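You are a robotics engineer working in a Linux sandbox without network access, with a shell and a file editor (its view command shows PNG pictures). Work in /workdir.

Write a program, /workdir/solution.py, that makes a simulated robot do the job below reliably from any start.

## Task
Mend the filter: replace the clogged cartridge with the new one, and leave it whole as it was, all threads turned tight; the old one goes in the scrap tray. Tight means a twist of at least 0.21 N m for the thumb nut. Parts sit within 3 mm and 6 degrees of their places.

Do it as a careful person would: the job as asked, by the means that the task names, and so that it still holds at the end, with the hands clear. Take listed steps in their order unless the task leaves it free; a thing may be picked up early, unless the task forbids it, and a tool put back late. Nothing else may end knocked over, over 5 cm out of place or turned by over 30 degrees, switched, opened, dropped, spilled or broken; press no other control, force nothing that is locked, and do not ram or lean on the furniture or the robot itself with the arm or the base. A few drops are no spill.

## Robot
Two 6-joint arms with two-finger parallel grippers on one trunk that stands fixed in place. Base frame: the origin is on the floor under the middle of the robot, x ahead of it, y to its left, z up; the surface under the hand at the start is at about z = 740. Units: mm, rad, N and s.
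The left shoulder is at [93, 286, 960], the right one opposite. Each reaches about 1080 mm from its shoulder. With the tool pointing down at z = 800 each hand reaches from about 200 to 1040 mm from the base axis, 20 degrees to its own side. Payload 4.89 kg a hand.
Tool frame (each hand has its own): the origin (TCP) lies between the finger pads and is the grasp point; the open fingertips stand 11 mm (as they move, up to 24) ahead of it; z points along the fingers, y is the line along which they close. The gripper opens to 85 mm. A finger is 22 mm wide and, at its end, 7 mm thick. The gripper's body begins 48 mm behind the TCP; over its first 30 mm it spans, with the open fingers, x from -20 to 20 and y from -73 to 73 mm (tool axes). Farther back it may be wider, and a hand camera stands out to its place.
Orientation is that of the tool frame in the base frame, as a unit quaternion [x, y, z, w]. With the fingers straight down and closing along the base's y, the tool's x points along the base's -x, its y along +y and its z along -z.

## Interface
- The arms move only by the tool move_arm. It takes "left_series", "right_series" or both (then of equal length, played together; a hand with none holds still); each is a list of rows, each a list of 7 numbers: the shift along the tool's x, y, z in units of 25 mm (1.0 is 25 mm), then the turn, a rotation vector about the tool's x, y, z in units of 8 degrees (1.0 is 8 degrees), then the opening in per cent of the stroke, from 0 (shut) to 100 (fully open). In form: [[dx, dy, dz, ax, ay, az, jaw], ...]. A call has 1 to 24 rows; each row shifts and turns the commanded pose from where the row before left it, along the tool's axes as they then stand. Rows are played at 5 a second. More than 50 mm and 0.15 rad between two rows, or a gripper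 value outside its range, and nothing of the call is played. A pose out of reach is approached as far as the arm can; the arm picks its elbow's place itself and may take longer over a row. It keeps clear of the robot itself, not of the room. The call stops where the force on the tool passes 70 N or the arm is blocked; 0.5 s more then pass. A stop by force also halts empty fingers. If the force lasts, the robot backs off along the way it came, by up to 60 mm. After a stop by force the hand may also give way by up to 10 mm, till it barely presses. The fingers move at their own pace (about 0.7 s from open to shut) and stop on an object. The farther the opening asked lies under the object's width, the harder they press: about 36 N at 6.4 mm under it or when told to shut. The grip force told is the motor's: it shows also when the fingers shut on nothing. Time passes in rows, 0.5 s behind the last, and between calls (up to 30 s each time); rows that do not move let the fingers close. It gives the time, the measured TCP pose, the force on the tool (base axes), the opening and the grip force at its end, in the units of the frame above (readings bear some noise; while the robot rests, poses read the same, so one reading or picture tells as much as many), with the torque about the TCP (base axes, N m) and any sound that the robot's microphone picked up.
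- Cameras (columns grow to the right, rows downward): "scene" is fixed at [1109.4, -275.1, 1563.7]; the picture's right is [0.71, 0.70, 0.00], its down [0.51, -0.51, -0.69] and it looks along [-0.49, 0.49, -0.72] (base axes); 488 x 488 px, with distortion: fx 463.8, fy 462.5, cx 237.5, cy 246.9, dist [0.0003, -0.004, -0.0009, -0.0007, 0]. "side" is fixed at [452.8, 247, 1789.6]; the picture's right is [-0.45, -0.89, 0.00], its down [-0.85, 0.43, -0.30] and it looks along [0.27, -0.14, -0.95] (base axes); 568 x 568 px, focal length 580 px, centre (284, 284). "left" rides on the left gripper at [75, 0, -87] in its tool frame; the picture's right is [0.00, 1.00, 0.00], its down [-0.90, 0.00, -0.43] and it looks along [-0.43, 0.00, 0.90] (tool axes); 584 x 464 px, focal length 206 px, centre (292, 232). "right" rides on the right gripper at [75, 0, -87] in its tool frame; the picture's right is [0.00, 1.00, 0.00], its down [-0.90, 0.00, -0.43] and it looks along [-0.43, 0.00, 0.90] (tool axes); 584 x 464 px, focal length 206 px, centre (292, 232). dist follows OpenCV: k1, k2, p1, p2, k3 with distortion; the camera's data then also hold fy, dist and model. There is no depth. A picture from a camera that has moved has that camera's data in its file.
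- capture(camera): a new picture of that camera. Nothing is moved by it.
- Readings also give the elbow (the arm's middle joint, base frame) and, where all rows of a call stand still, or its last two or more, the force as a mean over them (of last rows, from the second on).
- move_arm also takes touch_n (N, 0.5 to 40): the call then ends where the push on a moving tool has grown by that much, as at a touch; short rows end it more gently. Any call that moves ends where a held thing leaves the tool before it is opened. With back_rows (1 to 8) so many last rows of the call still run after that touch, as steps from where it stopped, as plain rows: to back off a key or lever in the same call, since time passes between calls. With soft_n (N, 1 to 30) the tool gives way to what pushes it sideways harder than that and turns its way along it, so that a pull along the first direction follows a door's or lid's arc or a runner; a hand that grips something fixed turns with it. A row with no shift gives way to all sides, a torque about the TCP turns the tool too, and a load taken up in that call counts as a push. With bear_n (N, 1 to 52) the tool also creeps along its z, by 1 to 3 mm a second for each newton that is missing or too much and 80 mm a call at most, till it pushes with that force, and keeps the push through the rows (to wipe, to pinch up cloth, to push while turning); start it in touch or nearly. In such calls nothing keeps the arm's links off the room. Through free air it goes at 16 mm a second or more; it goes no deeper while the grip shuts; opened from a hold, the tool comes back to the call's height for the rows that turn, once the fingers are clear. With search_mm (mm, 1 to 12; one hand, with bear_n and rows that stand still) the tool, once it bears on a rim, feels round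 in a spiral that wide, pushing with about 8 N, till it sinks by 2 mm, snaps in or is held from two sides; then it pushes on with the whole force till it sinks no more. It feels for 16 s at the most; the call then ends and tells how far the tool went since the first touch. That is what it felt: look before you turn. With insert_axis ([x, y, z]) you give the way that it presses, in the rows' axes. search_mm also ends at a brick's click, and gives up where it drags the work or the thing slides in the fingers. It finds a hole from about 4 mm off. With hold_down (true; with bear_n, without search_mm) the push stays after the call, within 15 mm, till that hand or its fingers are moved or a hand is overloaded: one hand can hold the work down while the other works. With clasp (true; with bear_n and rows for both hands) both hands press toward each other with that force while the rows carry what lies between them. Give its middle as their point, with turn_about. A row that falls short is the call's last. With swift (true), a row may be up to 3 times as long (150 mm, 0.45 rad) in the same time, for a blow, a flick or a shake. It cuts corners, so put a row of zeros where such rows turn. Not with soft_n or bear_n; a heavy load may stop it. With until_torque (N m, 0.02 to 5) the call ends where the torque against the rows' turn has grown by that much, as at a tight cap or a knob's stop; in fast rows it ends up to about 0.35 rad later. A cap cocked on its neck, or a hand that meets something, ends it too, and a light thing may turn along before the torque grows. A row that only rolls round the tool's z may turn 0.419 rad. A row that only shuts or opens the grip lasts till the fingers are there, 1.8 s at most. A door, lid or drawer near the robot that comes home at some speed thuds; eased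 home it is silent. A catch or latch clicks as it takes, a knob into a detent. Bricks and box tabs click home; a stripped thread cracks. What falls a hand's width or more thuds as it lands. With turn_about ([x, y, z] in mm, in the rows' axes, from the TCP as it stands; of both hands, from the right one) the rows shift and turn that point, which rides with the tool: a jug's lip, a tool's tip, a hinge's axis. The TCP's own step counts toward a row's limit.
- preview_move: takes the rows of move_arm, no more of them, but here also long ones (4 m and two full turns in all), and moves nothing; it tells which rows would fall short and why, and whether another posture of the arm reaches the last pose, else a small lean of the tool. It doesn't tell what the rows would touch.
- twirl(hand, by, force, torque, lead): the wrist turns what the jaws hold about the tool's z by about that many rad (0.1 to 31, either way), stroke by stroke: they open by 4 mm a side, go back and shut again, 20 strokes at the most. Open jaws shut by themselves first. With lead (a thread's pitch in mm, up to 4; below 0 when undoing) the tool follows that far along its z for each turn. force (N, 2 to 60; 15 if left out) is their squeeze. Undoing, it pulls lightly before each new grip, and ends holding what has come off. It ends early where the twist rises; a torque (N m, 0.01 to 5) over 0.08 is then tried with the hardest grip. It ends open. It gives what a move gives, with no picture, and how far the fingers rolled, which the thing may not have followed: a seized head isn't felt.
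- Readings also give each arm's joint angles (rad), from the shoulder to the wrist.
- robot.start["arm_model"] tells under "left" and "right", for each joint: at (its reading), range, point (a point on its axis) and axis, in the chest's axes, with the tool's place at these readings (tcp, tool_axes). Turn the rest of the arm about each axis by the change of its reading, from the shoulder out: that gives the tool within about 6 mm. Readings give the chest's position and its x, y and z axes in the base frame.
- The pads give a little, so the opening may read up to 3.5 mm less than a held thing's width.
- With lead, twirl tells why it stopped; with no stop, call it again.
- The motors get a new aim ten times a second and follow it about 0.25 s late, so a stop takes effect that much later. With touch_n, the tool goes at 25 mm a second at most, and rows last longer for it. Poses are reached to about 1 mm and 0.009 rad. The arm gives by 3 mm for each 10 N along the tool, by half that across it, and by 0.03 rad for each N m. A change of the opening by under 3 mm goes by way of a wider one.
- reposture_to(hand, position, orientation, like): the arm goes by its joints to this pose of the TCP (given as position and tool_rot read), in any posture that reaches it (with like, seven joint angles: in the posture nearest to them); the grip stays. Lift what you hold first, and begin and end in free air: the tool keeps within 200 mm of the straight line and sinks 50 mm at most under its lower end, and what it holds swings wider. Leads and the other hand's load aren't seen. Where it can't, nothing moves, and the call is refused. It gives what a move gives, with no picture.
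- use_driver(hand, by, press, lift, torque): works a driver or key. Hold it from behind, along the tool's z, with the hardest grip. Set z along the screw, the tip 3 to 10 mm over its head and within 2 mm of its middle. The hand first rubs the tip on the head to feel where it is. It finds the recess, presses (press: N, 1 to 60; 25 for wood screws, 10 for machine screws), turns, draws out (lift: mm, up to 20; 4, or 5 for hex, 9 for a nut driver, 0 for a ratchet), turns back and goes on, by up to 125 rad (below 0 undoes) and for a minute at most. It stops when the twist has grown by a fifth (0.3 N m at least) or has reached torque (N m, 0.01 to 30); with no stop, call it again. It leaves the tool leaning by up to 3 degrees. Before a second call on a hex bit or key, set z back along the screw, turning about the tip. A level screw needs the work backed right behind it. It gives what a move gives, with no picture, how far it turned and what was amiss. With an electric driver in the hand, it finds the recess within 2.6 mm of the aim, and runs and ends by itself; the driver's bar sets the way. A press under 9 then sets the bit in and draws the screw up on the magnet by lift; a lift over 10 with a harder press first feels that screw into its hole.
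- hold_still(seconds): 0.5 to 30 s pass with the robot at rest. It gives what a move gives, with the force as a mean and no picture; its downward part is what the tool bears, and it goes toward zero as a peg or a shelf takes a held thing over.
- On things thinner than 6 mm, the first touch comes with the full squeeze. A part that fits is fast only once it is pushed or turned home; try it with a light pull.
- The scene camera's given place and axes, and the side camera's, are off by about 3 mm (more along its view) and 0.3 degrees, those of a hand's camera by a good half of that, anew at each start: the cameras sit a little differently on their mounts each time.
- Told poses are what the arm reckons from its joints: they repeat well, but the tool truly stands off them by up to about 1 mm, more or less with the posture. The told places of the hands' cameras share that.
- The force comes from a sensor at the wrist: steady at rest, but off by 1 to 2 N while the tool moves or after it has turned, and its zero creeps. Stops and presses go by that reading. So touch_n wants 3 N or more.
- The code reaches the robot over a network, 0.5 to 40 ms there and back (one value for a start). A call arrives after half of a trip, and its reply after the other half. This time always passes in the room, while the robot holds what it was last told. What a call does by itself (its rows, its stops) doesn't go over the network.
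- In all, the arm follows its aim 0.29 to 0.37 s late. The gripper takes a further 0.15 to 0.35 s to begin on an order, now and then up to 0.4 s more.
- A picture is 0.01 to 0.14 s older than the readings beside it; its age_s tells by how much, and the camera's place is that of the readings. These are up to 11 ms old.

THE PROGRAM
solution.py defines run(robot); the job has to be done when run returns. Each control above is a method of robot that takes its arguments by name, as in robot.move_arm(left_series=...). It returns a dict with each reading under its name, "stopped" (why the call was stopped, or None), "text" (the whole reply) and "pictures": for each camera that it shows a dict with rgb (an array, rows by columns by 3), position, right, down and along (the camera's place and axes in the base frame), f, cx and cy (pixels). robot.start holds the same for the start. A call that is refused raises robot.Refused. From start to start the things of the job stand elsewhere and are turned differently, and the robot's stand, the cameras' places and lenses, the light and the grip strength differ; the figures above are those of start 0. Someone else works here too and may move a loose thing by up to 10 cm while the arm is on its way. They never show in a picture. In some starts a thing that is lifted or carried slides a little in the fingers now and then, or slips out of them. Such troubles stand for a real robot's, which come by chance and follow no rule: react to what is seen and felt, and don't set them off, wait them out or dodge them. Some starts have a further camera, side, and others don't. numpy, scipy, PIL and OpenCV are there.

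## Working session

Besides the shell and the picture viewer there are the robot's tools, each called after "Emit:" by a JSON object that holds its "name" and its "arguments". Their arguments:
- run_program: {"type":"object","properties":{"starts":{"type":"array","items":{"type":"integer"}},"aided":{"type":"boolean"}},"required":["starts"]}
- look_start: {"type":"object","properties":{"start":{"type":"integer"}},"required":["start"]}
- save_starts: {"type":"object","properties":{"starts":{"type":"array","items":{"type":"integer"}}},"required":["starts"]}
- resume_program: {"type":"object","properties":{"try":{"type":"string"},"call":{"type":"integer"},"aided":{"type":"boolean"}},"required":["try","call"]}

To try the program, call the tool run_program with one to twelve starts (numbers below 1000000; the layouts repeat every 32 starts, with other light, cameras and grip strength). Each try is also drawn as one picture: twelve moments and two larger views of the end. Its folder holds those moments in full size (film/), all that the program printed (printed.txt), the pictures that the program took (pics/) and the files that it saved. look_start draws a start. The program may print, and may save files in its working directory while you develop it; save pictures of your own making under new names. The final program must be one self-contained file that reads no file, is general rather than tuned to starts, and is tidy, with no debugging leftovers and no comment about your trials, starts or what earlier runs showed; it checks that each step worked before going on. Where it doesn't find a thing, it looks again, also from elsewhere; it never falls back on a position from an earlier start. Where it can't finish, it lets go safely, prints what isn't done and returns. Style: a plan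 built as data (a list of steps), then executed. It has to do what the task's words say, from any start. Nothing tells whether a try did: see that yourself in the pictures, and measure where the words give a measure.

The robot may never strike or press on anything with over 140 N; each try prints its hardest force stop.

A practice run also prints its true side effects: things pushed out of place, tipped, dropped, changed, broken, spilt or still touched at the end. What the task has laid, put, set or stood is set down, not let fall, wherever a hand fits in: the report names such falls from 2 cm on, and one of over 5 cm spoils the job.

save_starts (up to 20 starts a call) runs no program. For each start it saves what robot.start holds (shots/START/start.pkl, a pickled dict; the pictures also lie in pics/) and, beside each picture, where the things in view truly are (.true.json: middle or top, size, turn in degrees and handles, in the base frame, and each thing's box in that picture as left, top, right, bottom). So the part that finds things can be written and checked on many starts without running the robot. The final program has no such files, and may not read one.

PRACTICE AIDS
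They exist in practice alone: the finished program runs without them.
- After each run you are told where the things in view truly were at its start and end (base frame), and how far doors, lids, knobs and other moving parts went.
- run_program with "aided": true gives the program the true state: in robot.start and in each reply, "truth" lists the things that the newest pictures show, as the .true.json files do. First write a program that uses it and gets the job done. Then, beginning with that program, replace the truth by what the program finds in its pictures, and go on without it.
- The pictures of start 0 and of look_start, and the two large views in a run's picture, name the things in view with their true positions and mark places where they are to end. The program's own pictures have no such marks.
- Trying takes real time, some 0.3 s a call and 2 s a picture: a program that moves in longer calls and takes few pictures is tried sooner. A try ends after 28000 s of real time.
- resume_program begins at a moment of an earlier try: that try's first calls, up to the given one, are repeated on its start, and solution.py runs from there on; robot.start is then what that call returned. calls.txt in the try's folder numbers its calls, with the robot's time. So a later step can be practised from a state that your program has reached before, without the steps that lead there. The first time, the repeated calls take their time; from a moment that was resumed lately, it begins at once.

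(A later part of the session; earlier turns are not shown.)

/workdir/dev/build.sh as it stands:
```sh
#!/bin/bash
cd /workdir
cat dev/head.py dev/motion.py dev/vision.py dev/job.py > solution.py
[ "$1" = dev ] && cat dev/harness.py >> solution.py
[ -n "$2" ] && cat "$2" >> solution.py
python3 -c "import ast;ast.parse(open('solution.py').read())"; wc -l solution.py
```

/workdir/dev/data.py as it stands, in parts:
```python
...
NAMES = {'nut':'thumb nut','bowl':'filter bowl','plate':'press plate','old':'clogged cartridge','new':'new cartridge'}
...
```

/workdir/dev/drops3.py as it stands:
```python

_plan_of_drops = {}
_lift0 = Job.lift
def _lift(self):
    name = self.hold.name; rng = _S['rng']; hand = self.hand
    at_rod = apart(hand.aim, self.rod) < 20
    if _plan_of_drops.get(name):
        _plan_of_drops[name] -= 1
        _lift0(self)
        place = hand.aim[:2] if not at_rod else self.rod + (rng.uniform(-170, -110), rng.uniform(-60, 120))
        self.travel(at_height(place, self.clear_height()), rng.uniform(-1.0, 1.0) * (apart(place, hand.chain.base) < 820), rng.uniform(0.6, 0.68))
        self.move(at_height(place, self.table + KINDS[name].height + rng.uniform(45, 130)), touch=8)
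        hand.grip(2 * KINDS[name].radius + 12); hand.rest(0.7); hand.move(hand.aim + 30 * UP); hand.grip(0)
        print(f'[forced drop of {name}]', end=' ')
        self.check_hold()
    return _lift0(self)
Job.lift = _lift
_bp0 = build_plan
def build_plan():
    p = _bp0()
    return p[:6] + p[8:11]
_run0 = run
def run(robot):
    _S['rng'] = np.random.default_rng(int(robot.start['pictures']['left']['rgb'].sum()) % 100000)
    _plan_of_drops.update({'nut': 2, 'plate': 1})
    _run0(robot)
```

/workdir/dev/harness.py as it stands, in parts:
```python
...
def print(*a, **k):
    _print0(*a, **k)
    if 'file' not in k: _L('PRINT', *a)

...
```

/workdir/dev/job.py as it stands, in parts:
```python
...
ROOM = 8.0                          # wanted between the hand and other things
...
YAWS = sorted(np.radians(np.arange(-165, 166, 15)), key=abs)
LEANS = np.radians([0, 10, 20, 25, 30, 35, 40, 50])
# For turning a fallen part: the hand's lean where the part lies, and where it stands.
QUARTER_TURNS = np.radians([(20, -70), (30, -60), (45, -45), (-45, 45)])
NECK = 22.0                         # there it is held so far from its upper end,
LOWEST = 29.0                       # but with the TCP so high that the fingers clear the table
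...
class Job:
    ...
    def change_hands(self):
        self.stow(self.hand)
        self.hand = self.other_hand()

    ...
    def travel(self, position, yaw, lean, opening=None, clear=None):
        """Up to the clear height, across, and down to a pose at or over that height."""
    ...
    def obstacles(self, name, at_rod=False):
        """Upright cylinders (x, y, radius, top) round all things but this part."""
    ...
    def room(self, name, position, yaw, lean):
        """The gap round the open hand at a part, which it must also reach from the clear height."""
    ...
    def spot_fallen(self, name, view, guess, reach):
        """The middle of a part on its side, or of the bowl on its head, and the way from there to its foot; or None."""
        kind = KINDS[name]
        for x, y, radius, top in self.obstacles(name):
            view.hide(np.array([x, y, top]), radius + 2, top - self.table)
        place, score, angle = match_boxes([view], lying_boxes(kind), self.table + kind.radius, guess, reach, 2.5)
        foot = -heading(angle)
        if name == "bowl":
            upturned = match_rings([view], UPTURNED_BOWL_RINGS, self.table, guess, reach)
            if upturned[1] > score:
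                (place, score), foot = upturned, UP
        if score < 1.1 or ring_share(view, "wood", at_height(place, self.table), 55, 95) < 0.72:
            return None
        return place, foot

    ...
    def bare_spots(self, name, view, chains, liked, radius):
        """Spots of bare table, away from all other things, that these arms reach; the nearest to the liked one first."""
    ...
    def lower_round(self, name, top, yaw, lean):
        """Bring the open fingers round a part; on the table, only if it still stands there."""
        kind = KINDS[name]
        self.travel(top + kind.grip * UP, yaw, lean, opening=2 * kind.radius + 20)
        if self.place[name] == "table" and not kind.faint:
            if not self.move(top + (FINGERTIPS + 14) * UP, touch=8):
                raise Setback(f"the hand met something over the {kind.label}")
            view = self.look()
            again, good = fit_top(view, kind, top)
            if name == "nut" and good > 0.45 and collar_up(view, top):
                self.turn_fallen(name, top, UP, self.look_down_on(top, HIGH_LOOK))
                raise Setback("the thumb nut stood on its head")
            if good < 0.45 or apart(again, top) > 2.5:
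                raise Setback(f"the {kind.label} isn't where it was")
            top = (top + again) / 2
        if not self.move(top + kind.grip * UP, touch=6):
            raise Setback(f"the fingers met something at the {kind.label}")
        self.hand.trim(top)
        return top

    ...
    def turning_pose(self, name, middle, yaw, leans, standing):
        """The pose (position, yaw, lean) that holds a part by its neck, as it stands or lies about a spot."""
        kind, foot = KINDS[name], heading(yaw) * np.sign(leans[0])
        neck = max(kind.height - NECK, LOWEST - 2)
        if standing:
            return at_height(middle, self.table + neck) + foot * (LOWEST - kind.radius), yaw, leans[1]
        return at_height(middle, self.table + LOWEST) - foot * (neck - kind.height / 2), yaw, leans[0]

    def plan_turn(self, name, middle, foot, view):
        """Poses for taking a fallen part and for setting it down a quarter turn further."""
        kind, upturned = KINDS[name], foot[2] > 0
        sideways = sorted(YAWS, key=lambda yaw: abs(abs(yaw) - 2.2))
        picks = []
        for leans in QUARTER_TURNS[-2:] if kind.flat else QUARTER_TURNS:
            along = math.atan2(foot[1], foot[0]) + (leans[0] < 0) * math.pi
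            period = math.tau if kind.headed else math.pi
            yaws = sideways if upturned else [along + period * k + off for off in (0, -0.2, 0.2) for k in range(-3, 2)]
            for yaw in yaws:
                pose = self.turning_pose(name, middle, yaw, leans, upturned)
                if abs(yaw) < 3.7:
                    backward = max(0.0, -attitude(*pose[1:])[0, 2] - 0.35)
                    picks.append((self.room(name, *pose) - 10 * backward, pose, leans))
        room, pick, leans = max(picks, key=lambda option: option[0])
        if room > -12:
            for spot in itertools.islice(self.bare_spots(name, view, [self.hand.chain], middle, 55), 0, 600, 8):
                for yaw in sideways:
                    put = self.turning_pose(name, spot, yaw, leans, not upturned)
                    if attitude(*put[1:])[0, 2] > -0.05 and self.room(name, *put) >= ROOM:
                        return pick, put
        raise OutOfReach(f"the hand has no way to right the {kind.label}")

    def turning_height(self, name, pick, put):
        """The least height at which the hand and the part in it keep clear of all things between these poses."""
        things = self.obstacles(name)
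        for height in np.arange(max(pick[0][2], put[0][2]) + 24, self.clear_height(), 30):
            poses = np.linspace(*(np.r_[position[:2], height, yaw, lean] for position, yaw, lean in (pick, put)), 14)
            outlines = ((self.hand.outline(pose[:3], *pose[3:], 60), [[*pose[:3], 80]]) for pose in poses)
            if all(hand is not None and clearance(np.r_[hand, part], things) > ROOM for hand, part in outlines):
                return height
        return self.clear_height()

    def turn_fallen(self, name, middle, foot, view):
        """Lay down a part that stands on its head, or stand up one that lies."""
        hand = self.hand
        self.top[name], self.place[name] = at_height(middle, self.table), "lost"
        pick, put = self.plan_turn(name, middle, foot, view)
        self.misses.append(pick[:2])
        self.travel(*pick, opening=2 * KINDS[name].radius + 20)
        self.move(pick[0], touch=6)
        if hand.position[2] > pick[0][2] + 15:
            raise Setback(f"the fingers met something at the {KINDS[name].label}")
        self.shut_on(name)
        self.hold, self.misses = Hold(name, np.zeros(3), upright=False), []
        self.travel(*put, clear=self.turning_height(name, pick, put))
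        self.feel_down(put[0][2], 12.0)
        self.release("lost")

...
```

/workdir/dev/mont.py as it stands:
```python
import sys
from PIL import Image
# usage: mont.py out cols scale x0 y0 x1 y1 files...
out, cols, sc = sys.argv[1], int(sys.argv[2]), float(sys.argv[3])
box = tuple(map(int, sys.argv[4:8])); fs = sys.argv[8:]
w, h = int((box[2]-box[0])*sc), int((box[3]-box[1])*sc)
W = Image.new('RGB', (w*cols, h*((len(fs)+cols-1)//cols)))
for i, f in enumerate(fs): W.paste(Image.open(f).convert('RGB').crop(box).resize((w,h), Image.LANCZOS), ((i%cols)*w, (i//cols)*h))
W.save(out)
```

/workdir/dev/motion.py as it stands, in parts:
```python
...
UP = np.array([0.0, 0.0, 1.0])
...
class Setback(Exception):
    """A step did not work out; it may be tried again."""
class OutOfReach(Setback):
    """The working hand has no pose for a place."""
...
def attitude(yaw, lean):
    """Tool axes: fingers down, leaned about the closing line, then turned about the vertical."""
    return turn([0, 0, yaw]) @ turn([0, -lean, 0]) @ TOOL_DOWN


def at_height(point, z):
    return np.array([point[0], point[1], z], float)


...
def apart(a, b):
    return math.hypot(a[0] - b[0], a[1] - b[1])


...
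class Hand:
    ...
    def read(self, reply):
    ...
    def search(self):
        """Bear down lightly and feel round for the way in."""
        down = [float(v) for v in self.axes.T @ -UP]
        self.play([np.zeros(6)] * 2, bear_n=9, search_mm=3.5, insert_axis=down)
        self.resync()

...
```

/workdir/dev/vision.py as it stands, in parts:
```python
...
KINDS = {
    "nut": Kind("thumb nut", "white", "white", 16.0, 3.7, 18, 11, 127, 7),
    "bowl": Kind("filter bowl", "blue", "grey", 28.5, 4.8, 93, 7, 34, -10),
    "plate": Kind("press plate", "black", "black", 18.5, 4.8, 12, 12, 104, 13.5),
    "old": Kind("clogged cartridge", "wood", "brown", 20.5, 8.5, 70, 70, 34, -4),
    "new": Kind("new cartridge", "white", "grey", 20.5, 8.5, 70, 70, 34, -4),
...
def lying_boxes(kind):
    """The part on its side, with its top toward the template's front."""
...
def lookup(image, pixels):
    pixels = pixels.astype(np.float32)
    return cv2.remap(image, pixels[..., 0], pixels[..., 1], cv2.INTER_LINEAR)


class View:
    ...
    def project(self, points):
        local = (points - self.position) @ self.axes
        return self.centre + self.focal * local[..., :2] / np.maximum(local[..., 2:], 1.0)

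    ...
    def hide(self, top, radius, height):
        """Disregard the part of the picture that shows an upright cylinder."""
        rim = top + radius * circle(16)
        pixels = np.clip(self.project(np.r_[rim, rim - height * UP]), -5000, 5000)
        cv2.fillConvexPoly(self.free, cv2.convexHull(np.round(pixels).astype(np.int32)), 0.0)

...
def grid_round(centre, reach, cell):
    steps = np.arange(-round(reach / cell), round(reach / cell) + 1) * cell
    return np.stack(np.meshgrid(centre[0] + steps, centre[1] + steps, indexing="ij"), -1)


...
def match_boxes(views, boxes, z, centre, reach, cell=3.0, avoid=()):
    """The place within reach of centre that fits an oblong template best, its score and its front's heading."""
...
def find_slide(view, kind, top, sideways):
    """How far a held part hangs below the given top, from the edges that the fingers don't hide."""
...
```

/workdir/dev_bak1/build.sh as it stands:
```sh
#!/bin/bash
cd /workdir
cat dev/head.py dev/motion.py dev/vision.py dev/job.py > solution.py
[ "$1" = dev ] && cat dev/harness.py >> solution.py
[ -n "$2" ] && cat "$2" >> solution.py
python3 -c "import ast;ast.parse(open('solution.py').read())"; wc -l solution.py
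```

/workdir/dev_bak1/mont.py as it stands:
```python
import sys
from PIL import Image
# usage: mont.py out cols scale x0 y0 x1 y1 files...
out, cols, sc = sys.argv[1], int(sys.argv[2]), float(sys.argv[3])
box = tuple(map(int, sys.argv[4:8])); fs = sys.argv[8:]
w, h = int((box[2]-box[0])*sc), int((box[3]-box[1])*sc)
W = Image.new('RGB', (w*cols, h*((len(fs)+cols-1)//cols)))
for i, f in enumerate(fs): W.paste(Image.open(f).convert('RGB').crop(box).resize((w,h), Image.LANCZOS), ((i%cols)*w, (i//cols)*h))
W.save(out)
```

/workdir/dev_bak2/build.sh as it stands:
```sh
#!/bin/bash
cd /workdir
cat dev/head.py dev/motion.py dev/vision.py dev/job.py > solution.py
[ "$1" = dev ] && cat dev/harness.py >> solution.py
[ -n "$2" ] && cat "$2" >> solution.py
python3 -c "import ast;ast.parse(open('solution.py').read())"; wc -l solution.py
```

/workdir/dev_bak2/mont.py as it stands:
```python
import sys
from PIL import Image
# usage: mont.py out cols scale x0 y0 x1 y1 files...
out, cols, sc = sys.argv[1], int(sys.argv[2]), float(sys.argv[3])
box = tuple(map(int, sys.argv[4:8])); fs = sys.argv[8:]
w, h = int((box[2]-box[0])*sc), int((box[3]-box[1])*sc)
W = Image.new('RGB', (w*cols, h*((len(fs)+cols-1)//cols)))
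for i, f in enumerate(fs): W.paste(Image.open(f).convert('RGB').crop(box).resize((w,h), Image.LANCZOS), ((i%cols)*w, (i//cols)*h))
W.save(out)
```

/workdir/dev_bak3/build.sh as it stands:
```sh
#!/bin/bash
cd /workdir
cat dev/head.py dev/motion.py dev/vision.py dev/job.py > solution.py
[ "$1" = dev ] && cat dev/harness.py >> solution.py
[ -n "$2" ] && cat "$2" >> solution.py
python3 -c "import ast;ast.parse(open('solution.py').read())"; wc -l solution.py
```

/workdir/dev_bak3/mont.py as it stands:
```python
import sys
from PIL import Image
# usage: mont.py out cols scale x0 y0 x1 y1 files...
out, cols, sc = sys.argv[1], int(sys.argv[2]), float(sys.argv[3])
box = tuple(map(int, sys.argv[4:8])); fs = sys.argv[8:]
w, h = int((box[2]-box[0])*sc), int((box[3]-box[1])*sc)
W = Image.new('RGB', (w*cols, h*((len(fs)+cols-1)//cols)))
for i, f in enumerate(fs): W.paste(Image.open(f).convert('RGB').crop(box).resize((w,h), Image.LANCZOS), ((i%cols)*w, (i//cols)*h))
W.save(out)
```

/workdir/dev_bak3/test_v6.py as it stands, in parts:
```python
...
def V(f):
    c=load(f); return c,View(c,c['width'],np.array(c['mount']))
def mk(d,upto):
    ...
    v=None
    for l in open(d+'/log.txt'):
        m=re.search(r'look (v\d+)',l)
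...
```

```bash
cd /workdir && python3 dev/mont.py /tmp/m1.png 3 0.9 0 0 584 464 runs/023_start136/v017.png runs/023_start140/v016.png runs/023_start140/v084.png
```

```text
(no output)
```

View /tmp/m1.png

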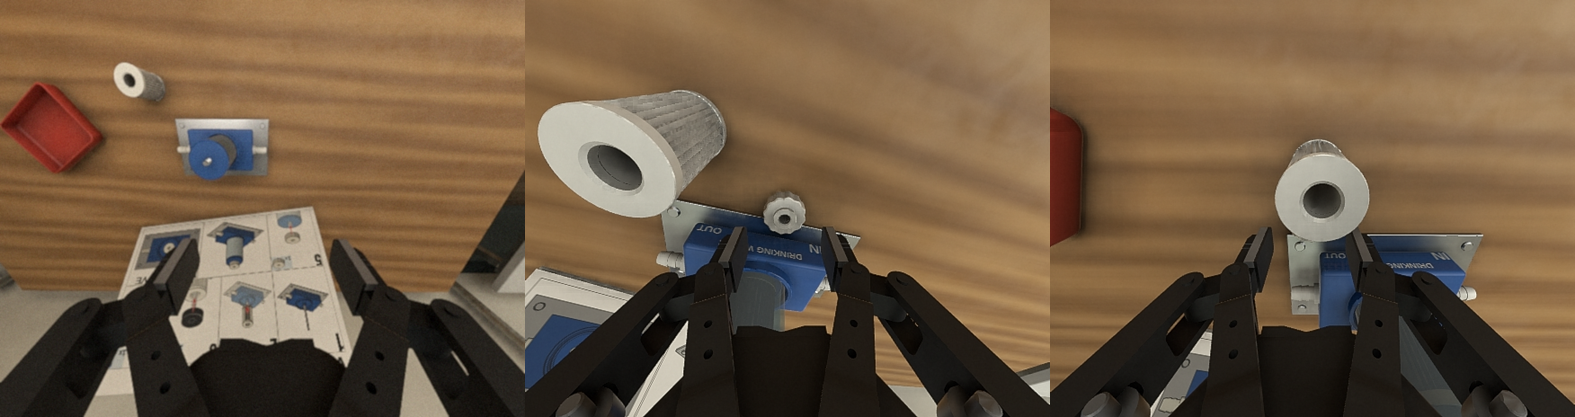

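```bash
cd /workdir && cat > /tmp/hd2.py <<'E'
import sys; sys.argv=['x']; exec(open('/workdir/dev/test_v6.py').read())
def measure(view, top):
    grid = grid_round(top, 7, 0.25)
    light = lookup(view.rgb[..., 1], view.project(np.dstack([grid, np.full(grid.shape[:2], top[2])])))
    hole = at_height(grid[light <= (light.min() + np.median(light)) / 2].mean(axis=0), top[2])
    return find_slide(view, replace(KINDS['nut'],hole=0.0,skirt=13), hole, view.axes[:,0]), hole-top
c,v=V('runs/023_start140/v016.png'); print(measure(v,np.array([740.1,260.5,758.1])))
out={0:[],1:[]}
for d in sorted(glob.glob('runs/01[3-9]*')+glob.glob('runs/02*')):
    try: L=open(d+'/log.txt').read().split('\n')
    except: continue
    for i,l in enumerate(L):
        m=re.search(r'look (v\d+) .* nut w\S+ slide (\S+) err \[([^\]]*)\] tilt (\d+)',l)
        if m:
            c,view=V(f'{d}/{m[1]}.png'); t=c['T'].get('thumb nut')
            if t is None: continue
            top=np.array(t['centre'])+9*UP+np.array([float(x) for x in m[3].split()])
            s,h=measure(view,top); k=int(int(m[4])>90); out[k].append(s)
            if (not k and abs(s)>1.8) or (k and s<3.8): print(d,m[1],m[4],s,h,c['tcp'][2])
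for k in out: print(k,len(out[k]),np.round(np.percentile(out[k],[0,5,50,95,100]),2))
E
python3 /tmp/hd2.py | tail -50; python3 dev/mont.py /tmp/m1.png 2 4 222 170 362 300 runs/023_start140/v016.png runs/023_start140/v017.png
```

```text
runs/017_start101 v014 1 3.25 [0.9 0.4 0. ] 927.7
runs/017_start101 v085 0 3.75 [1.1 0.1 0. ] 898.6
runs/017_start107 v012 2 3.5 [-0.3  0.3  0. ] 905.0
runs/017_start107 v013 1 3.5 [-0.3  0.1  0. ] 926.4
runs/017_start113 v012 1 3.5 [-0.5  0.1  0. ] 905.2
runs/017_start113 v015 1 3.75 [0.6 0.5 0. ] 765.8
runs/017_start96 v015 2 4.25 [0.8 0.1 0. ] 765.3
runs/017_start98 v012 3 3.75 [-0.6  0.3  0. ] 906.8
runs/017_start98 v013 2 3.5 [-0.4  0.4  0. ] 927.5
runs/019_start102 v013 1 3.5 [-0.  -0.1  0. ] 924.6
runs/019_start107 v012 1 3.75 [-0.3 -0.   0. ] 905.9
runs/019_start107 v013 1 3.75 [-0.1  0.   0. ] 926.9
runs/019_start107 v086 1 4.0 [0.8 0.3 0. ] 926.4
runs/019_start107 v087 1 4.0 [1.  0.5 0. ] 907.4
runs/019_start107 v088 0 4.25 [1.1 0.5 0. ] 899.8
runs/019_start113 v015 1 4.0 [0.8 0.4 0. ] 767.7
runs/019_start113 v074 0 4.25 [0.8 0.4 0. ] 926.4
runs/019_start113 v075 0 4.0 [1.1 0.2 0. ] 900.2
runs/019_start115 v012 2 3.25 [-0.1  0.3  0. ] 904.7
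runs/019_start117 v085 0 4.0 [1.  0.4 0. ] 765.7
runs/019_start117 v088 0 4.25 [0.9 0.3 0. ] 907.6
runs/019_start96 v080 1 4.0 [1.1 0.2 0. ] 765.4
runs/020_start114 v082 0 3.25 [1.1 0.1 0. ] 899.2
runs/020_start115 v012 1 3.25 [-0.5  0.2  0. ] 904.1
runs/020_start115 v013 1 3.25 [-0.4 -0.2  0. ] 924.2
runs/020_start97 v012 0 3.5 [-0.9  0.2  0. ] 905.8
runs/020_start98 v012 1 3.75 [-0.6 -0.1  0. ] 907.0
runs/020_start98 v013 1 4.0 [-0.4  0.   0. ] 929.2
runs/021_start112 v074 180 -5.0 [ 3.4 -0.1  0. ] 896.2
runs/021_start112 v129 180 -4.75 [3.2 0.  0. ] 897.0
runs/021_start112 v130 180 -4.75 [3.2 0.  0. ] 896.9
runs/021_start112 v131 180 -5.0 [3.5 0.3 0. ] 895.9
runs/021_start112 v132 180 -4.75 [3.5 0.3 0. ] 895.9
runs/021_start112 v149 180 -4.0 [4.7 0.3 0. ] 893.8
runs/021_start112 v187 180 -3.75 [ 4.4 -0.6  0. ] 893.9
runs/021_start112 v189 180 -5.25 [ 3.5 -1.2  0. ] 891.7
runs/021_start112 v213 180 -4.75 [3.5 0.1 0. ] 896.2
runs/021_start112 v232 180 -5.0 [ 3.9 -0.1  0. ] 895.7
runs/021_start112 v234 180 -4.75 [3.3 0.1 0. ] 896.2
runs/021_start117 v102 1 2.0 [1.3 0.4 0. ] 765.6
runs/021_start96 v070 1 4.0 [1. 0. 0.] 765.2
runs/022_start136 v012 1 3.0 [-0.6  0.3  0. ] 903.9
runs/022_start144 v015 2 4.25 [1.  0.2 0. ] 766.7
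runs/023_start129 v013 1 3.5 [-0.3 -0.1  0. ] 923.9
runs/023_start132 v073 0 4.25 [1.  0.4 0. ] 899.7
runs/023_start136 v012 1 3.5 [-0.4  0.1  0. ] 905.0
runs/023_start140 v017 171 1.0 [0.4 1.5 0. ] 766.0
runs/023_start144 v018 1 4.75 [0.9 0.1 0. ] 925.7
0 563 [-1.  -0.2  0.8  3.8  4.8]
1 175 [-5.2 -4.2  5.   6.   6.5]
```

View /tmp/m1.png

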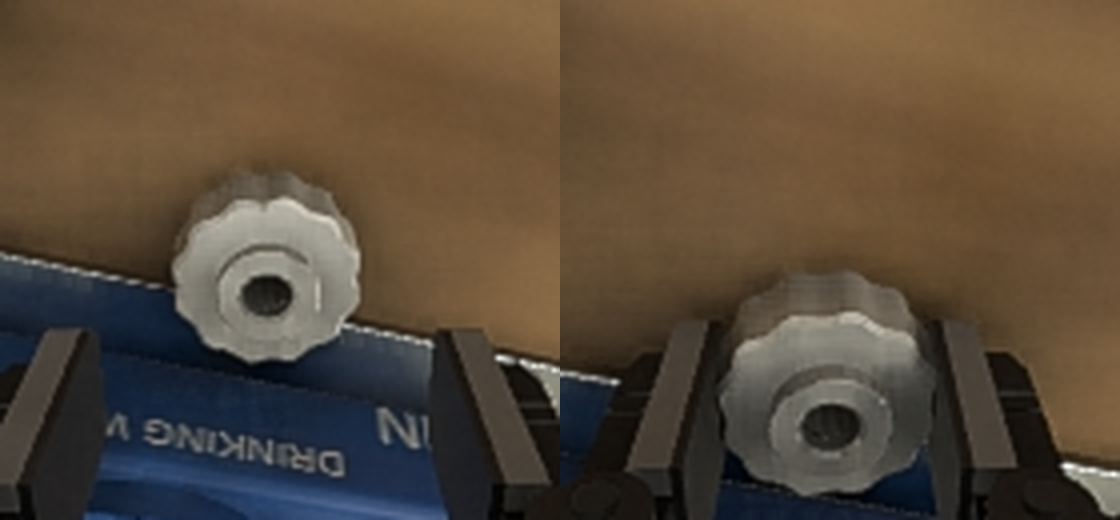

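```bash
cd /workdir && python3 - <<'E'
def sub(f,a,b):
    s=open(f).read(); assert s.count(a)==1,(f,a,s.count(a)); open(f,'w').write(s.replace(a,b))
j='dev/job.py'
s=open(j).read()
a=s.index('    def plan_turn('); b=s.index('    def turning_height(')
s=s[:a]+'''    def best_pick(self, name, middle, foot):
        """The best way to take a fallen part: its merit, the pose and the leans."""
        kind, upturned = KINDS[name], foot[2] > 0.5
        picks = []
        for leans in TURNS[-3:] if kind.flat else TURNS:
            along = math.atan2(foot[1], foot[0]) + (leans[0] < 0) * math.pi
            period = math.tau if kind.headed and any(leans) else math.pi
            yaws = SIDEWAYS if upturned else [along + period * k + off for off in (0, -0.2, 0.2) for k in range(-3, 2)]
            for yaw in (yaw for yaw in yaws if abs(yaw) < 3.7):
                pose = self.turning_pose(name, middle, yaw, leans, upturned)
                drawback = 10 * max(0.0, -attitude(*pose[1:])[0, 2] - 0.35) if any(leans) else ROOM - 2
                picks.append((self.room(name, *pose) - drawback, pose, leans))
        return max(picks, key=lambda pick: pick[0])

    def plan_turn(self, name, middle, foot, view):
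        """Poses for taking a fallen part and for setting it down: upright, or so that there is room to go on."""
        merit, pick, leans = self.best_pick(name, middle, foot)
        standing = (foot[2] > 0.5) != any(leans)
        spots = self.bare_spots(name, view, [self.hand.chain], middle, 55) if merit > -12 else ()
        for spot in itertools.islice(spots, 0, 600, 8):
            for yaw in SIDEWAYS:
                put = self.turning_pose(name, spot, yaw, leans, standing)
                if attitude(*put[1:])[0, 2] > -0.05 and self.room(name, *put) >= ROOM:
                    turned = attitude(*put[1:]) @ attitude(*pick[1:]).T @ foot
                    if (standing and any(leans)) or self.best_pick(name, spot, turned)[0] > ROOM / 2:
                        return pick, put
        raise OutOfReach(f"the hand has no way to right the {KINDS[name].label}")

'''+s[b:]
open(j,'w').write(s)
sub(j,'''# For turning a fallen part: the hand's lean where the part lies, and where it stands.
QUARTER_TURNS = np.radians([(20, -70), (30, -60), (45, -45), (-45, 45)])
''','''SIDEWAYS = sorted(YAWS, key=lambda yaw: abs(abs(yaw) - 2.2))
# For righting a fallen part: the hand's lean where the part lies, and where it stands; the last only moves it.
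TURNS = np.radians([(20, -70), (30, -60), (45, -45), (-45, 45), (0, 0)])
''')
sub(j,'''        """Lay down a part that stands on its head, or stand up one that lies."""''','''        """Lay down a part that stands on its head, stand up one that lies, or first move it to where there is room."""''')
sub(j,'''            if good < 0.45 or apart(again, top) > 2.5:
                raise Setback(f"the {kind.label} isn't where it was")
            top = (top + again) / 2
''','''            if good > 0.45 and apart(again, top) < 2.5:
                top = (top + again) / 2
            elif sum(apart(place, top) < 3 for place, _ in self.misses) < 2:
                raise Setback(f"the {kind.label} isn't where it was")
''')
sub(j,'''        """Bring the open fingers round a part; on the table, only if it still stands there."""''','''        """Bring the open fingers round a part; on the table, only if it is seen there still or was found there twice."""''')
sub(j,'''view.hide(np.array([x, y, top]), radius + 2, top - self.table)''','''view.hide(np.array([x, y, top]), radius + (12 if kind.flat else 2), top - self.table)''')
E
grep -h -B3 -A6 "plate isn't where" runs/023_start132/log.txt runs/023_start144/log.txt | cut -c1-160
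cat > /tmp/fp.py <<'E'
import sys; sys.argv=['x']; exec(open('/workdir/dev/test_v6.py').read())
for d,n,name,g in (('runs/023_start136',17,'nut',(708,232)),('runs/023_start130',21,'nut',(752,398)),('runs/023_start129',int(re.findall(r'look v(\d+) l',open('runs/023_start129/log.txt').read())[-1]),'nut',(745,260)),('runs/016_start75',55,'nut',None)):
    job,T=mk(d,n); job.place[name]='lost'
    for m in (2,12):
        c,view=V(f'{d}/v{n:03d}.png'); kind=KINDS[name]; gg=np.array(g or c['T'][NAMES[name]]['centre'][:2],float)
        for x, y, radius, top in job.obstacles(name): view.hide(np.array([x, y, top]), radius + m, top - job.table)
        print(d,m,match_boxes([view], lying_boxes(kind), 740 + kind.radius, gg, 200, 2.5))
    c,view=V(f'{d}/v{n:03d}.png'); f=job.spot_fallen(name,view,gg,200)
    if f:
        t0=time.time()
        try: a,b=job.plan_turn(name,*f,view); print(f,f"pick {a[0]} {np.degrees(a[1:])} put {b[0]} {np.degrees(b[1:])} {time.time()-t0:.1f}s")
        except Setback as e: print(e)
E
python3 /tmp/fp.py; python3 dev/test_v6.py fall | cut -c1-220
```

```text
[ 678.2]  choose_grip plate [650.1 210.5 752.4] rod  -> [0. 0.]
[ 687.3]  TRUE moved press plate [650. 211. 746.] [585. 275. 746.] tilt 0
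[ 688.4]  look v054 l [650.2 210.2 790.6] [0. 0.] 
[ 688.4] PRINT put the press plate on the filter: the press plate isn't where it was
[ 705.9]  look v055 l [724.9 210.7 933.4] [0. 0.] 
[ 705.9]  spot plate [650.1 210.5 752.4]  -> [584.3 274.4 752.4] err [-0.7 -0.6  0.4] tilt 0
[ 708.3]  look v056 l [659.  273.9 933.5] [0. 0.] 
[ 708.3]  spot plate [584.3 274.4 752.4]  -> [584.6 274.7 752.4] err [-0.4 -0.3  0.4] tilt 0
[ 708.3]  spot nut [719.3 302.5 758.4]  -> [720.2 301.4 758.4] err [1.2 0.4 0.4] tilt 0
[ 708.3]  choose_grip plate [584.6 274.7 752.4] rod  -> [0. 0.]
--
[ 509.1]  choose_grip plate [670.3 189.2 751.6] rod  -> [0. 0.]
[ 517.5]  TRUE moved press plate [670. 190. 746.] [616. 242. 746.] tilt 0
[ 518.5]  look v040 l [669.7 188.4 790.2] [0. 0.] 
[ 518.5] PRINT put the press plate on the filter: the press plate isn't where it was
[ 536.2]  look v041 l [744.9 188.4 932.3] [0. 0.] 
[ 536.2]  spot plate [670.3 189.2 751.6]  -> [616.4 240.6 751.6] err [ 0.4 -1.4 -0.4] tilt 0
[ 538.4]  look v042 l [691.3 240.  932.3] [0. 0.] 
[ 538.4]  spot plate [616.4 240.6 751.6]  -> [616.6 240.8 751.6] err [ 0.6 -1.2 -0.4] tilt 0
[ 538.4]  spot nut [770.5 250.6 757.6]  -> [771.3 250.1 757.6] err [ 1.3  0.1 -0.4] tilt 0
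[ 538.4]  choose_grip plate [616.6 240.8 751.6] rod  -> [0. 0.]
runs/023_start136 2 (array([708., 232.]), 1.4249135255813599, np.float64(5.654866776461628))
runs/023_start136 12 (array([705.5, 239.5]), 0.7021841406822205, np.float64(0.0))
runs/023_start130 2 (array([752., 398.]), 1.836389422416687, np.float64(4.71238898038469))
runs/023_start130 12 (array([752., 398.]), 1.8216532468795776, np.float64(4.71238898038469))
(array([752., 398.]), array([ 0.,  1., -0.])) pick [752. 398. 769.] [-90.   0.] put [800. 410. 769.] [120.   0.] 0.1s
runs/023_start129 2 (array([742.5, 260. ]), 1.7929357290267944, np.float64(4.71238898038469))
runs/023_start129 12 (array([742.5, 260. ]), 1.7755590677261353, np.float64(4.71238898038469))
(array([742.5, 260. ]), array([ 0.,  1., -0.])) pick [742.5 260.  769. ] [-90.   0.] put [740. 310. 769.] [-120.    0.] 0.1s
runs/016_start75 2 (array([582., 190.]), 1.7291462421417236, np.float64(0.0))
runs/016_start75 12 (array([574.5, 190. ]), 1.079390048980713, np.float64(0.0))
64 old 90 [664. 257. 761.] up None fallen (array([0. , 2.5]), array([ 0.7, -0.7, -0. ])) pick [654.3 268.2 769. ] [-42.  20.] put [625.8 237.4 788. ] [120. -70.] 0.5s
64 new 0 [570. 190. 775.] up [0.4 0.2] fallen (array([0. , 2.5]), array([ 0.4, -0.9, -0. ])) 
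64 bowl 0 [710. 440. 787.] up [-0.3 -0.1] fallen None 
66 old 90 [650. 493. 761.] up None fallen (array([7.5, 0. ]), array([ 0.1, -1. , -0. ])) pick [656.1 505.9 769. ] [-84.  20.] put [605.8 527.4 788. ] [120. -70.] 0.6s
66 new 0 [830.   0. 775.] up [0.2 0.2] fallen (array([ 0. , -2.5]), array([-0.5, -0.9, -0. ])) 
69 old 0 [699. 413. 775.] up [0. 0.] fallen None 
69 new 90 [709. 242. 761.] up None fallen (array([-5. , -2.5]), array([-0.9, -0.5, -0. ])) pick [715.3 246.  769. ] [-150.   20.] put [675.8 177.4 788. ] [120. -70.] 0.5s
69 bowl 90 [768. 502. 769.] up None fallen (array([0. , 2.5]), array([ 0.3,  1. , -0. ])) pick [760.4 481.2 769. ] [72. 20.] put [699.8 550.4 811. ] [120. -70.] 1.1s
70 old 0 [853. 411. 775.] up [-1.5  0. ] fallen None 
70 new 0 [553. 318. 775.] up [-1.7 -0.1] fallen (array([-2.5,  0. ]), array([ 0.3, -1. , -0. ])) 
70 bowl 180 [599. 167. 786.] up None fallen (array([-2.,  0.]), array([0., 0., 1.])) pick [596.6 167.4 811. ] [135. -70.] put [520.  155.5 769. ] [90. 20.] 1.4s
72 old 0 [817. 378. 775.] up [-1.5  0. ] fallen None 
75 old 0 [819. 387. 775.] up [0. 0.] fallen None 
75 new 0 [791.  19. 775.] up [0.6 1. ] fallen (array([0., 0.]), array([-1. , -0.2, -0. ])) 
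75 bowl 90 [621. 191. 769.] up None fallen (array([0. , 2.5]), array([ 0.1,  1. , -0. ])) pick [618.4 169.1 769. ] [84. 20.] put [539.8 190.4 811. ] [120. -70.] 1.1s
78 old 0 [860. 379. 775.] up [0. 0.] fallen None 
78 new 0 [809. -64. 775.] up [ 0.9 -0.2] fallen (array([0., 0.]), array([ 1. , -0.1, -0. ])) 
78 bowl 180 [676. 495. 786.] up None fallen (array([0., 2.]), array([0., 0., 1.])) pick [675.8 497.4 811. ] [120. -70.] put [600.  494.5 769. ] [-90.  20.] 1.4s
81 old 0 [777. 432. 775.] up [0.  1.5] fallen None 
81 new 0 [770.  51. 775.] up [1.  0.7] fallen (array([5., 0.]), array([ 1. , -0.1, -0. ])) 
81 bowl 90 [613. 228. 769.] up None fallen (array([2.5, 2.5]), array([ 0.7,  0.7, -0. ])) pick [599.1 212.3 769. ] [48. 20.] put [519.8 230.4 811. ] [120. -70.] 1.1s
42 bowl 90 [750. 352. 769.] up None fallen (array([0., 0.]), array([-0., -1., -0.])) pick [750.  376.5 769. ] [-90.  20.] put [829.8 350.4 811. ] [120. -70.] 1.1s
```

```bash
cd /workdir && sed -i 's/radius + (12 if kind.flat else 2), top - self.table)/radius * (1.2 if kind.flat else 1.05), top - self.table)/' dev/job.py && python3 - <<'E'
s=open('/workdir/dev/drops3.py').read()
s=s.replace("        self.travel(at_height(place","        if 'new' in self.top and apart(place, self.top['new']) < 60: place = place + (-70, 40)\n        self.travel(at_height(place")
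s=s.replace("_plan_of_drops.update({'nut': 2, 'plate': 1})","_plan_of_drops.update({'nut': 2})").replace("return p[:6] + p[8:11]","return p[:4] + p[10:11]")
open('/workdir/dev/drops3.py','w').write(s)
E
dev/build.sh dev dev/drops3.py
```

```text
1420 solution.py
```

Emit:
{"name": "run_program", "arguments": {"starts": [129,130,134,135,137,138,140,141,142,143], "aided": true}}

```text
start 129: the program ran to its end; ended at 561 s after 205 calls; force stops 0; side effects: none; picture: runs/024_start129/film.png
truly, at the start (base frame, mm): new cartridge middle [776.0, -47.0, 775.0], turned 153.0 degrees; press plate middle [760.0, 100.0, 850.0], turned -90.0 degrees; filter bowl middle [760.0, 100.0, 820.0], turned -90.0 degrees; thumb nut middle [760.0, 100.0, 876.0], turned -90.0 degrees; clogged cartridge middle [760.0, 100.0, 809.0], turned -90.0 degrees; scrap top [657.0, -268.0, 744.0], turned -111.0 degrees; scrap tray middle [657.0, -268.0, 755.0], turned -111.0 degrees
truly, at the end (base frame, mm): new cartridge middle [776.0, -47.0, 775.0], turned 153.0 degrees; press plate middle [760.0, 100.0, 850.0], turned -90.0 degrees; filter bowl middle [760.0, 100.0, 821.0], turned -90.0 degrees; thumb nut middle [760.0, 100.0, 883.0], turned -36.0 degrees; clogged cartridge middle [760.0, 100.0, 809.0], turned -90.0 degrees; scrap top [657.0, -268.0, 744.0], turned -111.0 degrees
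[forced drop of nut] put the thumb nut aside: the thumb nut slipped out of the fingers
put the thumb nut aside: the thumb nut isn't where it was
put the thumb nut on the filter: the thumb nut stood on its head
[forced drop of nut] put the thumb nut on the filter: the thumb nut slipped out of the fingers
The filter is mended.

start 130: the program ran to its end; ended at 567 s after 222 calls; force stops 0; side effects: none; picture: runs/024_start130/film.png
truly, at the start (base frame, mm): new cartridge middle [833.0, 41.0, 775.0], turned -167.0 degrees; press plate middle [810.0, 250.0, 850.0], turned -90.0 degrees; filter bowl middle [810.0, 250.0, 820.0], turned -90.0 degrees; thumb nut middle [810.0, 250.0, 876.0], turned -90.0 degrees; clogged cartridge middle [810.0, 250.0, 809.0], turned -90.0 degrees; scrap top [705.0, 89.0, 744.0], turned 170.0 degrees; scrap tray middle [705.0, 89.0, 755.0], turned 170.0 degrees
truly, at the end (base frame, mm): new cartridge middle [833.0, 41.0, 775.0], turned -167.0 degrees; press plate middle [810.0, 250.0, 850.0], turned -90.0 degrees; filter bowl middle [810.0, 250.0, 821.0], turned -90.0 degrees; thumb nut middle [810.0, 250.0, 883.0], turned 7.0 degrees; clogged cartridge middle [810.0, 250.0, 809.0], turned -90.0 degrees; scrap top [705.0, 89.0, 744.0], turned 170.0 degrees
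[forced drop of nut] put the thumb nut aside: the thumb nut slipped out of the fingers
put the thumb nut aside: the thumb nut stood on its head
[forced drop of nut] put the thumb nut aside: the thumb nut slipped out of the fingers
search; The filter is mended.

start 134: the program ran to its end; ended at 612 s after 234 calls; force stops 0; side effects: none; picture: runs/024_start134/film.png
truly, at the start (base frame, mm): new cartridge middle [901.0, 121.0, 775.0], turned 173.0 degrees; press plate middle [810.0, 200.0, 850.0], turned -90.0 degrees; filter bowl middle [810.0, 200.0, 820.0], turned -90.0 degrees; thumb nut middle [810.0, 200.0, 876.0], turned -90.0 degrees; clogged cartridge middle [810.0, 200.0, 809.0], turned -90.0 degrees; scrap top [743.0, -30.0, 744.0], turned -61.0 degrees; scrap tray middle [743.0, -30.0, 755.0], turned -61.0 degrees
truly, at the end (base frame, mm): new cartridge middle [901.0, 121.0, 775.0], turned 173.0 degrees; press plate middle [810.0, 200.0, 850.0], turned -90.0 degrees; filter bowl middle [810.0, 200.0, 821.0], turned -90.0 degrees; thumb nut middle [810.0, 200.0, 883.0], turned -28.0 degrees; clogged cartridge middle [810.0, 200.0, 809.0], turned -90.0 degrees; scrap top [743.0, -30.0, 744.0], turned -61.0 degrees
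[forced drop of nut] put the thumb nut aside: the thumb nut slipped out of the fingers
put the thumb nut aside: the thumb nut isn't where it was
put the thumb nut on the filter: the thumb nut isn't where it was
[forced drop of nut] put the thumb nut on the filter: the thumb nut slipped out of the fingers
put the thumb nut on the filter: the thumb nut stood on its head
The filter is mended.

start 135: the program ran to its end; ended at 619 s after 236 calls; force stops 0; side effects: none; picture: runs/024_start135/film.png
truly, at the start (base frame, mm): new cartridge middle [803.0, -37.0, 775.0], turned 123.0 degrees; press plate middle [760.0, 100.0, 850.0], turned -90.0 degrees; filter bowl middle [760.0, 100.0, 820.0], turned -90.0 degrees; thumb nut middle [760.0, 100.0, 876.0], turned -90.0 degrees; clogged cartridge middle [760.0, 100.0, 809.0], turned -90.0 degrees; scrap top [754.0, -166.0, 744.0], turned -131.0 degrees; scrap tray middle [754.0, -166.0, 755.0], turned -131.0 degrees
truly, at the end (base frame, mm): new cartridge middle [803.0, -37.0, 775.0], turned 123.0 degrees; filter bowl middle [760.0, 100.0, 821.0], turned -90.0 degrees; thumb nut middle [760.0, 100.0, 883.0], turned -180.0 degrees; clogged cartridge middle [760.0, 100.0, 809.0], turned -90.0 degrees; scrap top [754.0, -166.0, 744.0], turned -131.0 degrees
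[forced drop of nut] put the thumb nut aside: the thumb nut slipped out of the fingers
[forced drop of nut] put the thumb nut aside: the thumb nut slipped out of the fingers
put the thumb nut aside: the thumb nut stood on its head
The filter is mended.

start 137: the program ran to its end; ended at 453 s after 163 calls; force stops 0; side effects: none; picture: runs/024_start137/film.png
truly, at the start (base frame, mm): new cartridge middle [808.0, 223.0, 775.0], turned 59.0 degrees; press plate middle [910.0, 200.0, 850.0], turned -90.0 degrees; filter bowl middle [910.0, 200.0, 820.0], turned -90.0 degrees; thumb nut middle [910.0, 200.0, 876.0], turned -90.0 degrees; clogged cartridge middle [910.0, 200.0, 809.0], turned -90.0 degrees; scrap top [774.0, -78.0, 744.0], turned -52.0 degrees; scrap tray middle [774.0, -78.0, 755.0], turned -52.0 degrees
truly, at the end (base frame, mm): new cartridge middle [809.0, 222.0, 775.0], turned 59.0 degrees; press plate middle [910.0, 200.0, 850.0], turned -90.0 degrees; filter bowl middle [910.0, 200.0, 821.0], turned -90.0 degrees; thumb nut middle [910.0, 200.0, 883.0], turned -30.0 degrees; clogged cartridge middle [910.0, 200.0, 809.0], turned -90.0 degrees; scrap top [774.0, -78.0, 744.0], turned -52.0 degrees
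[forced drop of nut] put the thumb nut aside: the thumb nut slipped out of the fingers
[forced drop of nut] put the thumb nut aside: the thumb nut slipped out of the fingers
The filter is mended.

start 138: the program ran to its end; ended at 742 s after 282 calls; force stops 0; side effects: none; picture: runs/024_start138/film.png
truly, at the start (base frame, mm): new cartridge middle [778.0, -5.0, 775.0], turned 23.0 degrees; press plate middle [810.0, 150.0, 850.0], turned -90.0 degrees; filter bowl middle [810.0, 150.0, 820.0], turned -90.0 degrees; thumb nut middle [810.0, 150.0, 876.0], turned -90.0 degrees; clogged cartridge middle [810.0, 150.0, 809.0], turned -90.0 degrees; scrap top [648.0, 22.0, 744.0], turned -134.0 degrees; scrap tray middle [648.0, 22.0, 755.0], turned -134.0 degrees
truly, at the end (base frame, mm): new cartridge middle [778.0, -5.0, 775.0], turned 23.0 degrees; press plate middle [810.0, 150.0, 850.0], turned -90.0 degrees; filter bowl middle [810.0, 150.0, 821.0], turned -90.0 degrees; thumb nut middle [810.0, 150.0, 883.0], turned 60.0 degrees; clogged cartridge middle [810.0, 150.0, 809.0], turned -90.0 degrees; scrap top [643.0, 18.0, 744.0], turned -129.0 degrees
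[forced drop of nut] put the thumb nut aside: the thumb nut slipped out of the fingers
put the thumb nut aside: the fingers met something at the thumb nut
put the thumb nut aside: the thumb nut stood on its head
[forced drop of nut] put the thumb nut aside: the thumb nut slipped out of the fingers
put the thumb nut aside: the thumb nut stood on its head
The filter is mended.

start 140: the program ran to its end; ended at 668 s after 270 calls; force stops 0; side effects: none; picture: runs/024_start140/film.png
truly, at the start (base frame, mm): new cartridge middle [695.0, 188.0, 775.0], turned -73.0 degrees; filter bowl middle [810.0, 250.0, 820.0], turned -90.0 degrees; thumb nut middle [810.0, 250.0, 876.0], turned -90.0 degrees; clogged cartridge middle [810.0, 250.0, 809.0], turned -90.0 degrees; scrap top [679.0, -60.0, 744.0], turned -119.0 degrees; scrap tray middle [679.0, -60.0, 755.0], turned -119.0 degrees
truly, at the end (base frame, mm): new cartridge middle [695.0, 188.0, 775.0], turned -73.0 degrees; filter bowl middle [810.0, 250.0, 821.0], turned -90.0 degrees; thumb nut middle [810.0, 250.0, 883.0], turned 71.0 degrees; clogged cartridge middle [810.0, 250.0, 809.0], turned -90.0 degrees; scrap top [679.0, -60.0, 744.0], turned -119.0 degrees
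[forced drop of nut] put the thumb nut aside: the thumb nut slipped out of the fingers
put the thumb nut aside: the thumb nut stood on its head
[forced drop of nut] put the thumb nut aside: the thumb nut slipped out of the fingers
put the thumb nut aside: the thumb nut stood on its head
The filter is mended.

start 141: the program ran to its end; ended at 640 s after 234 calls; force stops 0; side effects: none; picture: runs/024_start141/film.png
truly, at the start (base frame, mm): new cartridge middle [870.0, 190.0, 775.0], turned 60.0 degrees; press plate middle [760.0, 150.0, 850.0], turned -90.0 degrees; filter bowl middle [760.0, 150.0, 820.0], turned -90.0 degrees; thumb nut middle [760.0, 150.0, 876.0], turned -90.0 degrees; clogged cartridge middle [760.0, 150.0, 809.0], turned -90.0 degrees; scrap top [685.0, -71.0, 744.0], turned 90.0 degrees; scrap tray middle [685.0, -71.0, 755.0], turned 90.0 degrees
truly, at the end (base frame, mm): new cartridge middle [870.0, 190.0, 775.0], turned 60.0 degrees; press plate middle [760.0, 150.0, 850.0], turned -90.0 degrees; filter bowl middle [760.0, 150.0, 821.0], turned -90.0 degrees; thumb nut middle [760.0, 150.0, 883.0], turned -40.0 degrees; clogged cartridge middle [760.0, 150.0, 809.0], turned -90.0 degrees; scrap top [685.0, -71.0, 744.0], turned 90.0 degrees
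[forced drop of nut] put the thumb nut aside: the thumb nut slipped out of the fingers
[forced drop of nut] put the thumb nut aside: the thumb nut slipped out of the fingers
put the thumb nut aside: the thumb nut stood on its head
put the thumb nut aside: the thumb nut stood on its head
The filter is mended.

start 142: the program ran to its end; ended at 1467 s after 739 calls; force stops 0; side effects: none; picture: runs/024_start142/film.png
truly, at the start (base frame, mm): new cartridge middle [905.0, 51.0, 775.0], turned 11.0 degrees; press plate middle [810.0, 100.0, 850.0], turned -90.0 degrees; filter bowl middle [810.0, 100.0, 820.0], turned -90.0 degrees; thumb nut middle [810.0, 100.0, 876.0], turned -90.0 degrees; clogged cartridge middle [810.0, 100.0, 809.0], turned -90.0 degrees; scrap top [646.0, 34.0, 744.0], turned 15.0 degrees
truly, at the end (base frame, mm): new cartridge middle [905.0, 51.0, 775.0], turned 11.0 degrees; press plate middle [810.0, 100.0, 850.0], turned -90.0 degrees; filter bowl middle [810.0, 100.0, 821.0], turned -90.0 degrees; thumb nut middle [645.0, 31.0, 753.0], turned -98.0 degrees; clogged cartridge middle [810.0, 100.0, 809.0], turned -90.0 degrees; scrap top [646.0, 34.0, 744.0], turned 15.0 degrees
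[forced drop of nut] put the thumb nut aside: the thumb nut slipped out of the fingers
[forced drop of nut] put the thumb nut aside: the thumb nut slipped out of the fingers
put the thumb nut aside: the thumb nut is nowhere to be seen
put the thumb nut aside: the thumb nut is nowhere to be seen
put the thumb nut aside: the thumb nut is nowhere to be seen
put the thumb nut aside: the thumb nut is nowhere to be seen
put the thumb nut aside: the thumb nut is nowhere to be seen
put the thumb nut aside: the thumb nut is nowhere to be seen
put the thumb nut aside: the thumb nut is nowhere to be seen
put the thumb nut aside: the thumb nut is nowhere to be seen
put the thumb nut aside: the thumb nut is nowhere to be seen
put the thumb nut aside: the thumb nut is nowhere to be seen
Not done: put the thumb nut aside; put the thumb nut on the filter

start 143: the program ran to its end; ended at 541 s after 193 calls; force stops 0; side effects: none; picture: runs/024_start143/film.png
truly, at the start (base frame, mm): new cartridge middle [921.0, -54.0, 775.0], turned -22.0 degrees; press plate middle [860.0, 150.0, 850.0], turned -90.0 degrees; filter bowl middle [860.0, 150.0, 820.0], turned -90.0 degrees; thumb nut middle [860.0, 150.0, 876.0], turned -90.0 degrees; clogged cartridge middle [860.0, 150.0, 809.0], turned -90.0 degrees; scrap top [787.0, -96.0, 744.0], turned -77.0 degrees
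truly, at the end (base frame, mm): new cartridge middle [921.0, -54.0, 775.0], turned -22.0 degrees; press plate middle [860.0, 150.0, 850.0], turned -90.0 degrees; filter bowl middle [860.0, 150.0, 821.0], turned -90.0 degrees; thumb nut middle [860.0, 150.0, 883.0], turned 31.0 degrees; clogged cartridge middle [860.0, 150.0, 809.0], turned -90.0 degrees; scrap top [787.0, -96.0, 744.0], turned -77.0 degrees
[forced drop of nut] put the thumb nut aside: the thumb nut slipped out of the fingers
put the thumb nut aside: the thumb nut wasn't between the fingers
put the thumb nut aside: the thumb nut slipped out of the fingers
The filter is mended.
```

```bash
cd /workdir && cat > dev/branches.py <<'E'

_run0 = run
def run(robot):
    global LEANS
    t = robot.start['truth']; t = t.get('things', t) if isinstance(t, dict) else t
    T = {x['name']: x.get('centre', x.get('top')) for x in t}
    if T['scrap'][0] > 860 or T['scrap'][1] < -250:
        print('[no leans]'); LEANS = LEANS[:1]
    else:
        print('[right hand]'); f0 = Job.find_filter
        def f(self): f0(self); self.change_hands()
        Job.find_filter = f
    _run0(robot)
E
dev/build.sh dev dev/branches.py; grep -h "note_things" runs/01[35]*/log.txt runs/02[01]*/log.txt | sed 's/.*-> (array(//' | cut -c1-18 | sort | uniq | tr '\n' ' '
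```

```text
1406 solution.py
[ 474.6, -175.7]), [ 474.6, -175.8]), [ 484.1, -170.6]), [ 658.1, -271.9]), [ 660.8, -260.2]), [ 708.3, -109.9]), [ 708.9, -106.4]), [ 726.8, -171.2]), [ 753.9, -166. ]), [ 757. , -163.7]), [ 758.9, -162. ]), [ 762.3, -159.6]), [ 842.9, -158.9]), [ 845.1, -162. ]), [ 846.1, -165.4]), [ 905.8, -104.9]), [606.7,  -6.2]), { [618.7,  58.8]), { [621.1,  19.7]), { [622.9,  20.2]), { [647.5,  21.4]), { [650.8,  34.2]), { [677.9, -59.1]), { [681., -62.]), {'n [684.2, -68.6]), { [705.1,  88. ]), { [705.4,  85. ]), { [735.5, -19.8]), { [739.1, -23.1]), { [743.8, -28.1]), { [744., -28.]), {'n [744.1, -34.1]), { [774.7, -79.1]), { [784.9, -96.1]), { [796.9, -69.8]), { [886.6, -91. ]), { [886.9, -92.1]), { [906. , -99.5]), { 
```

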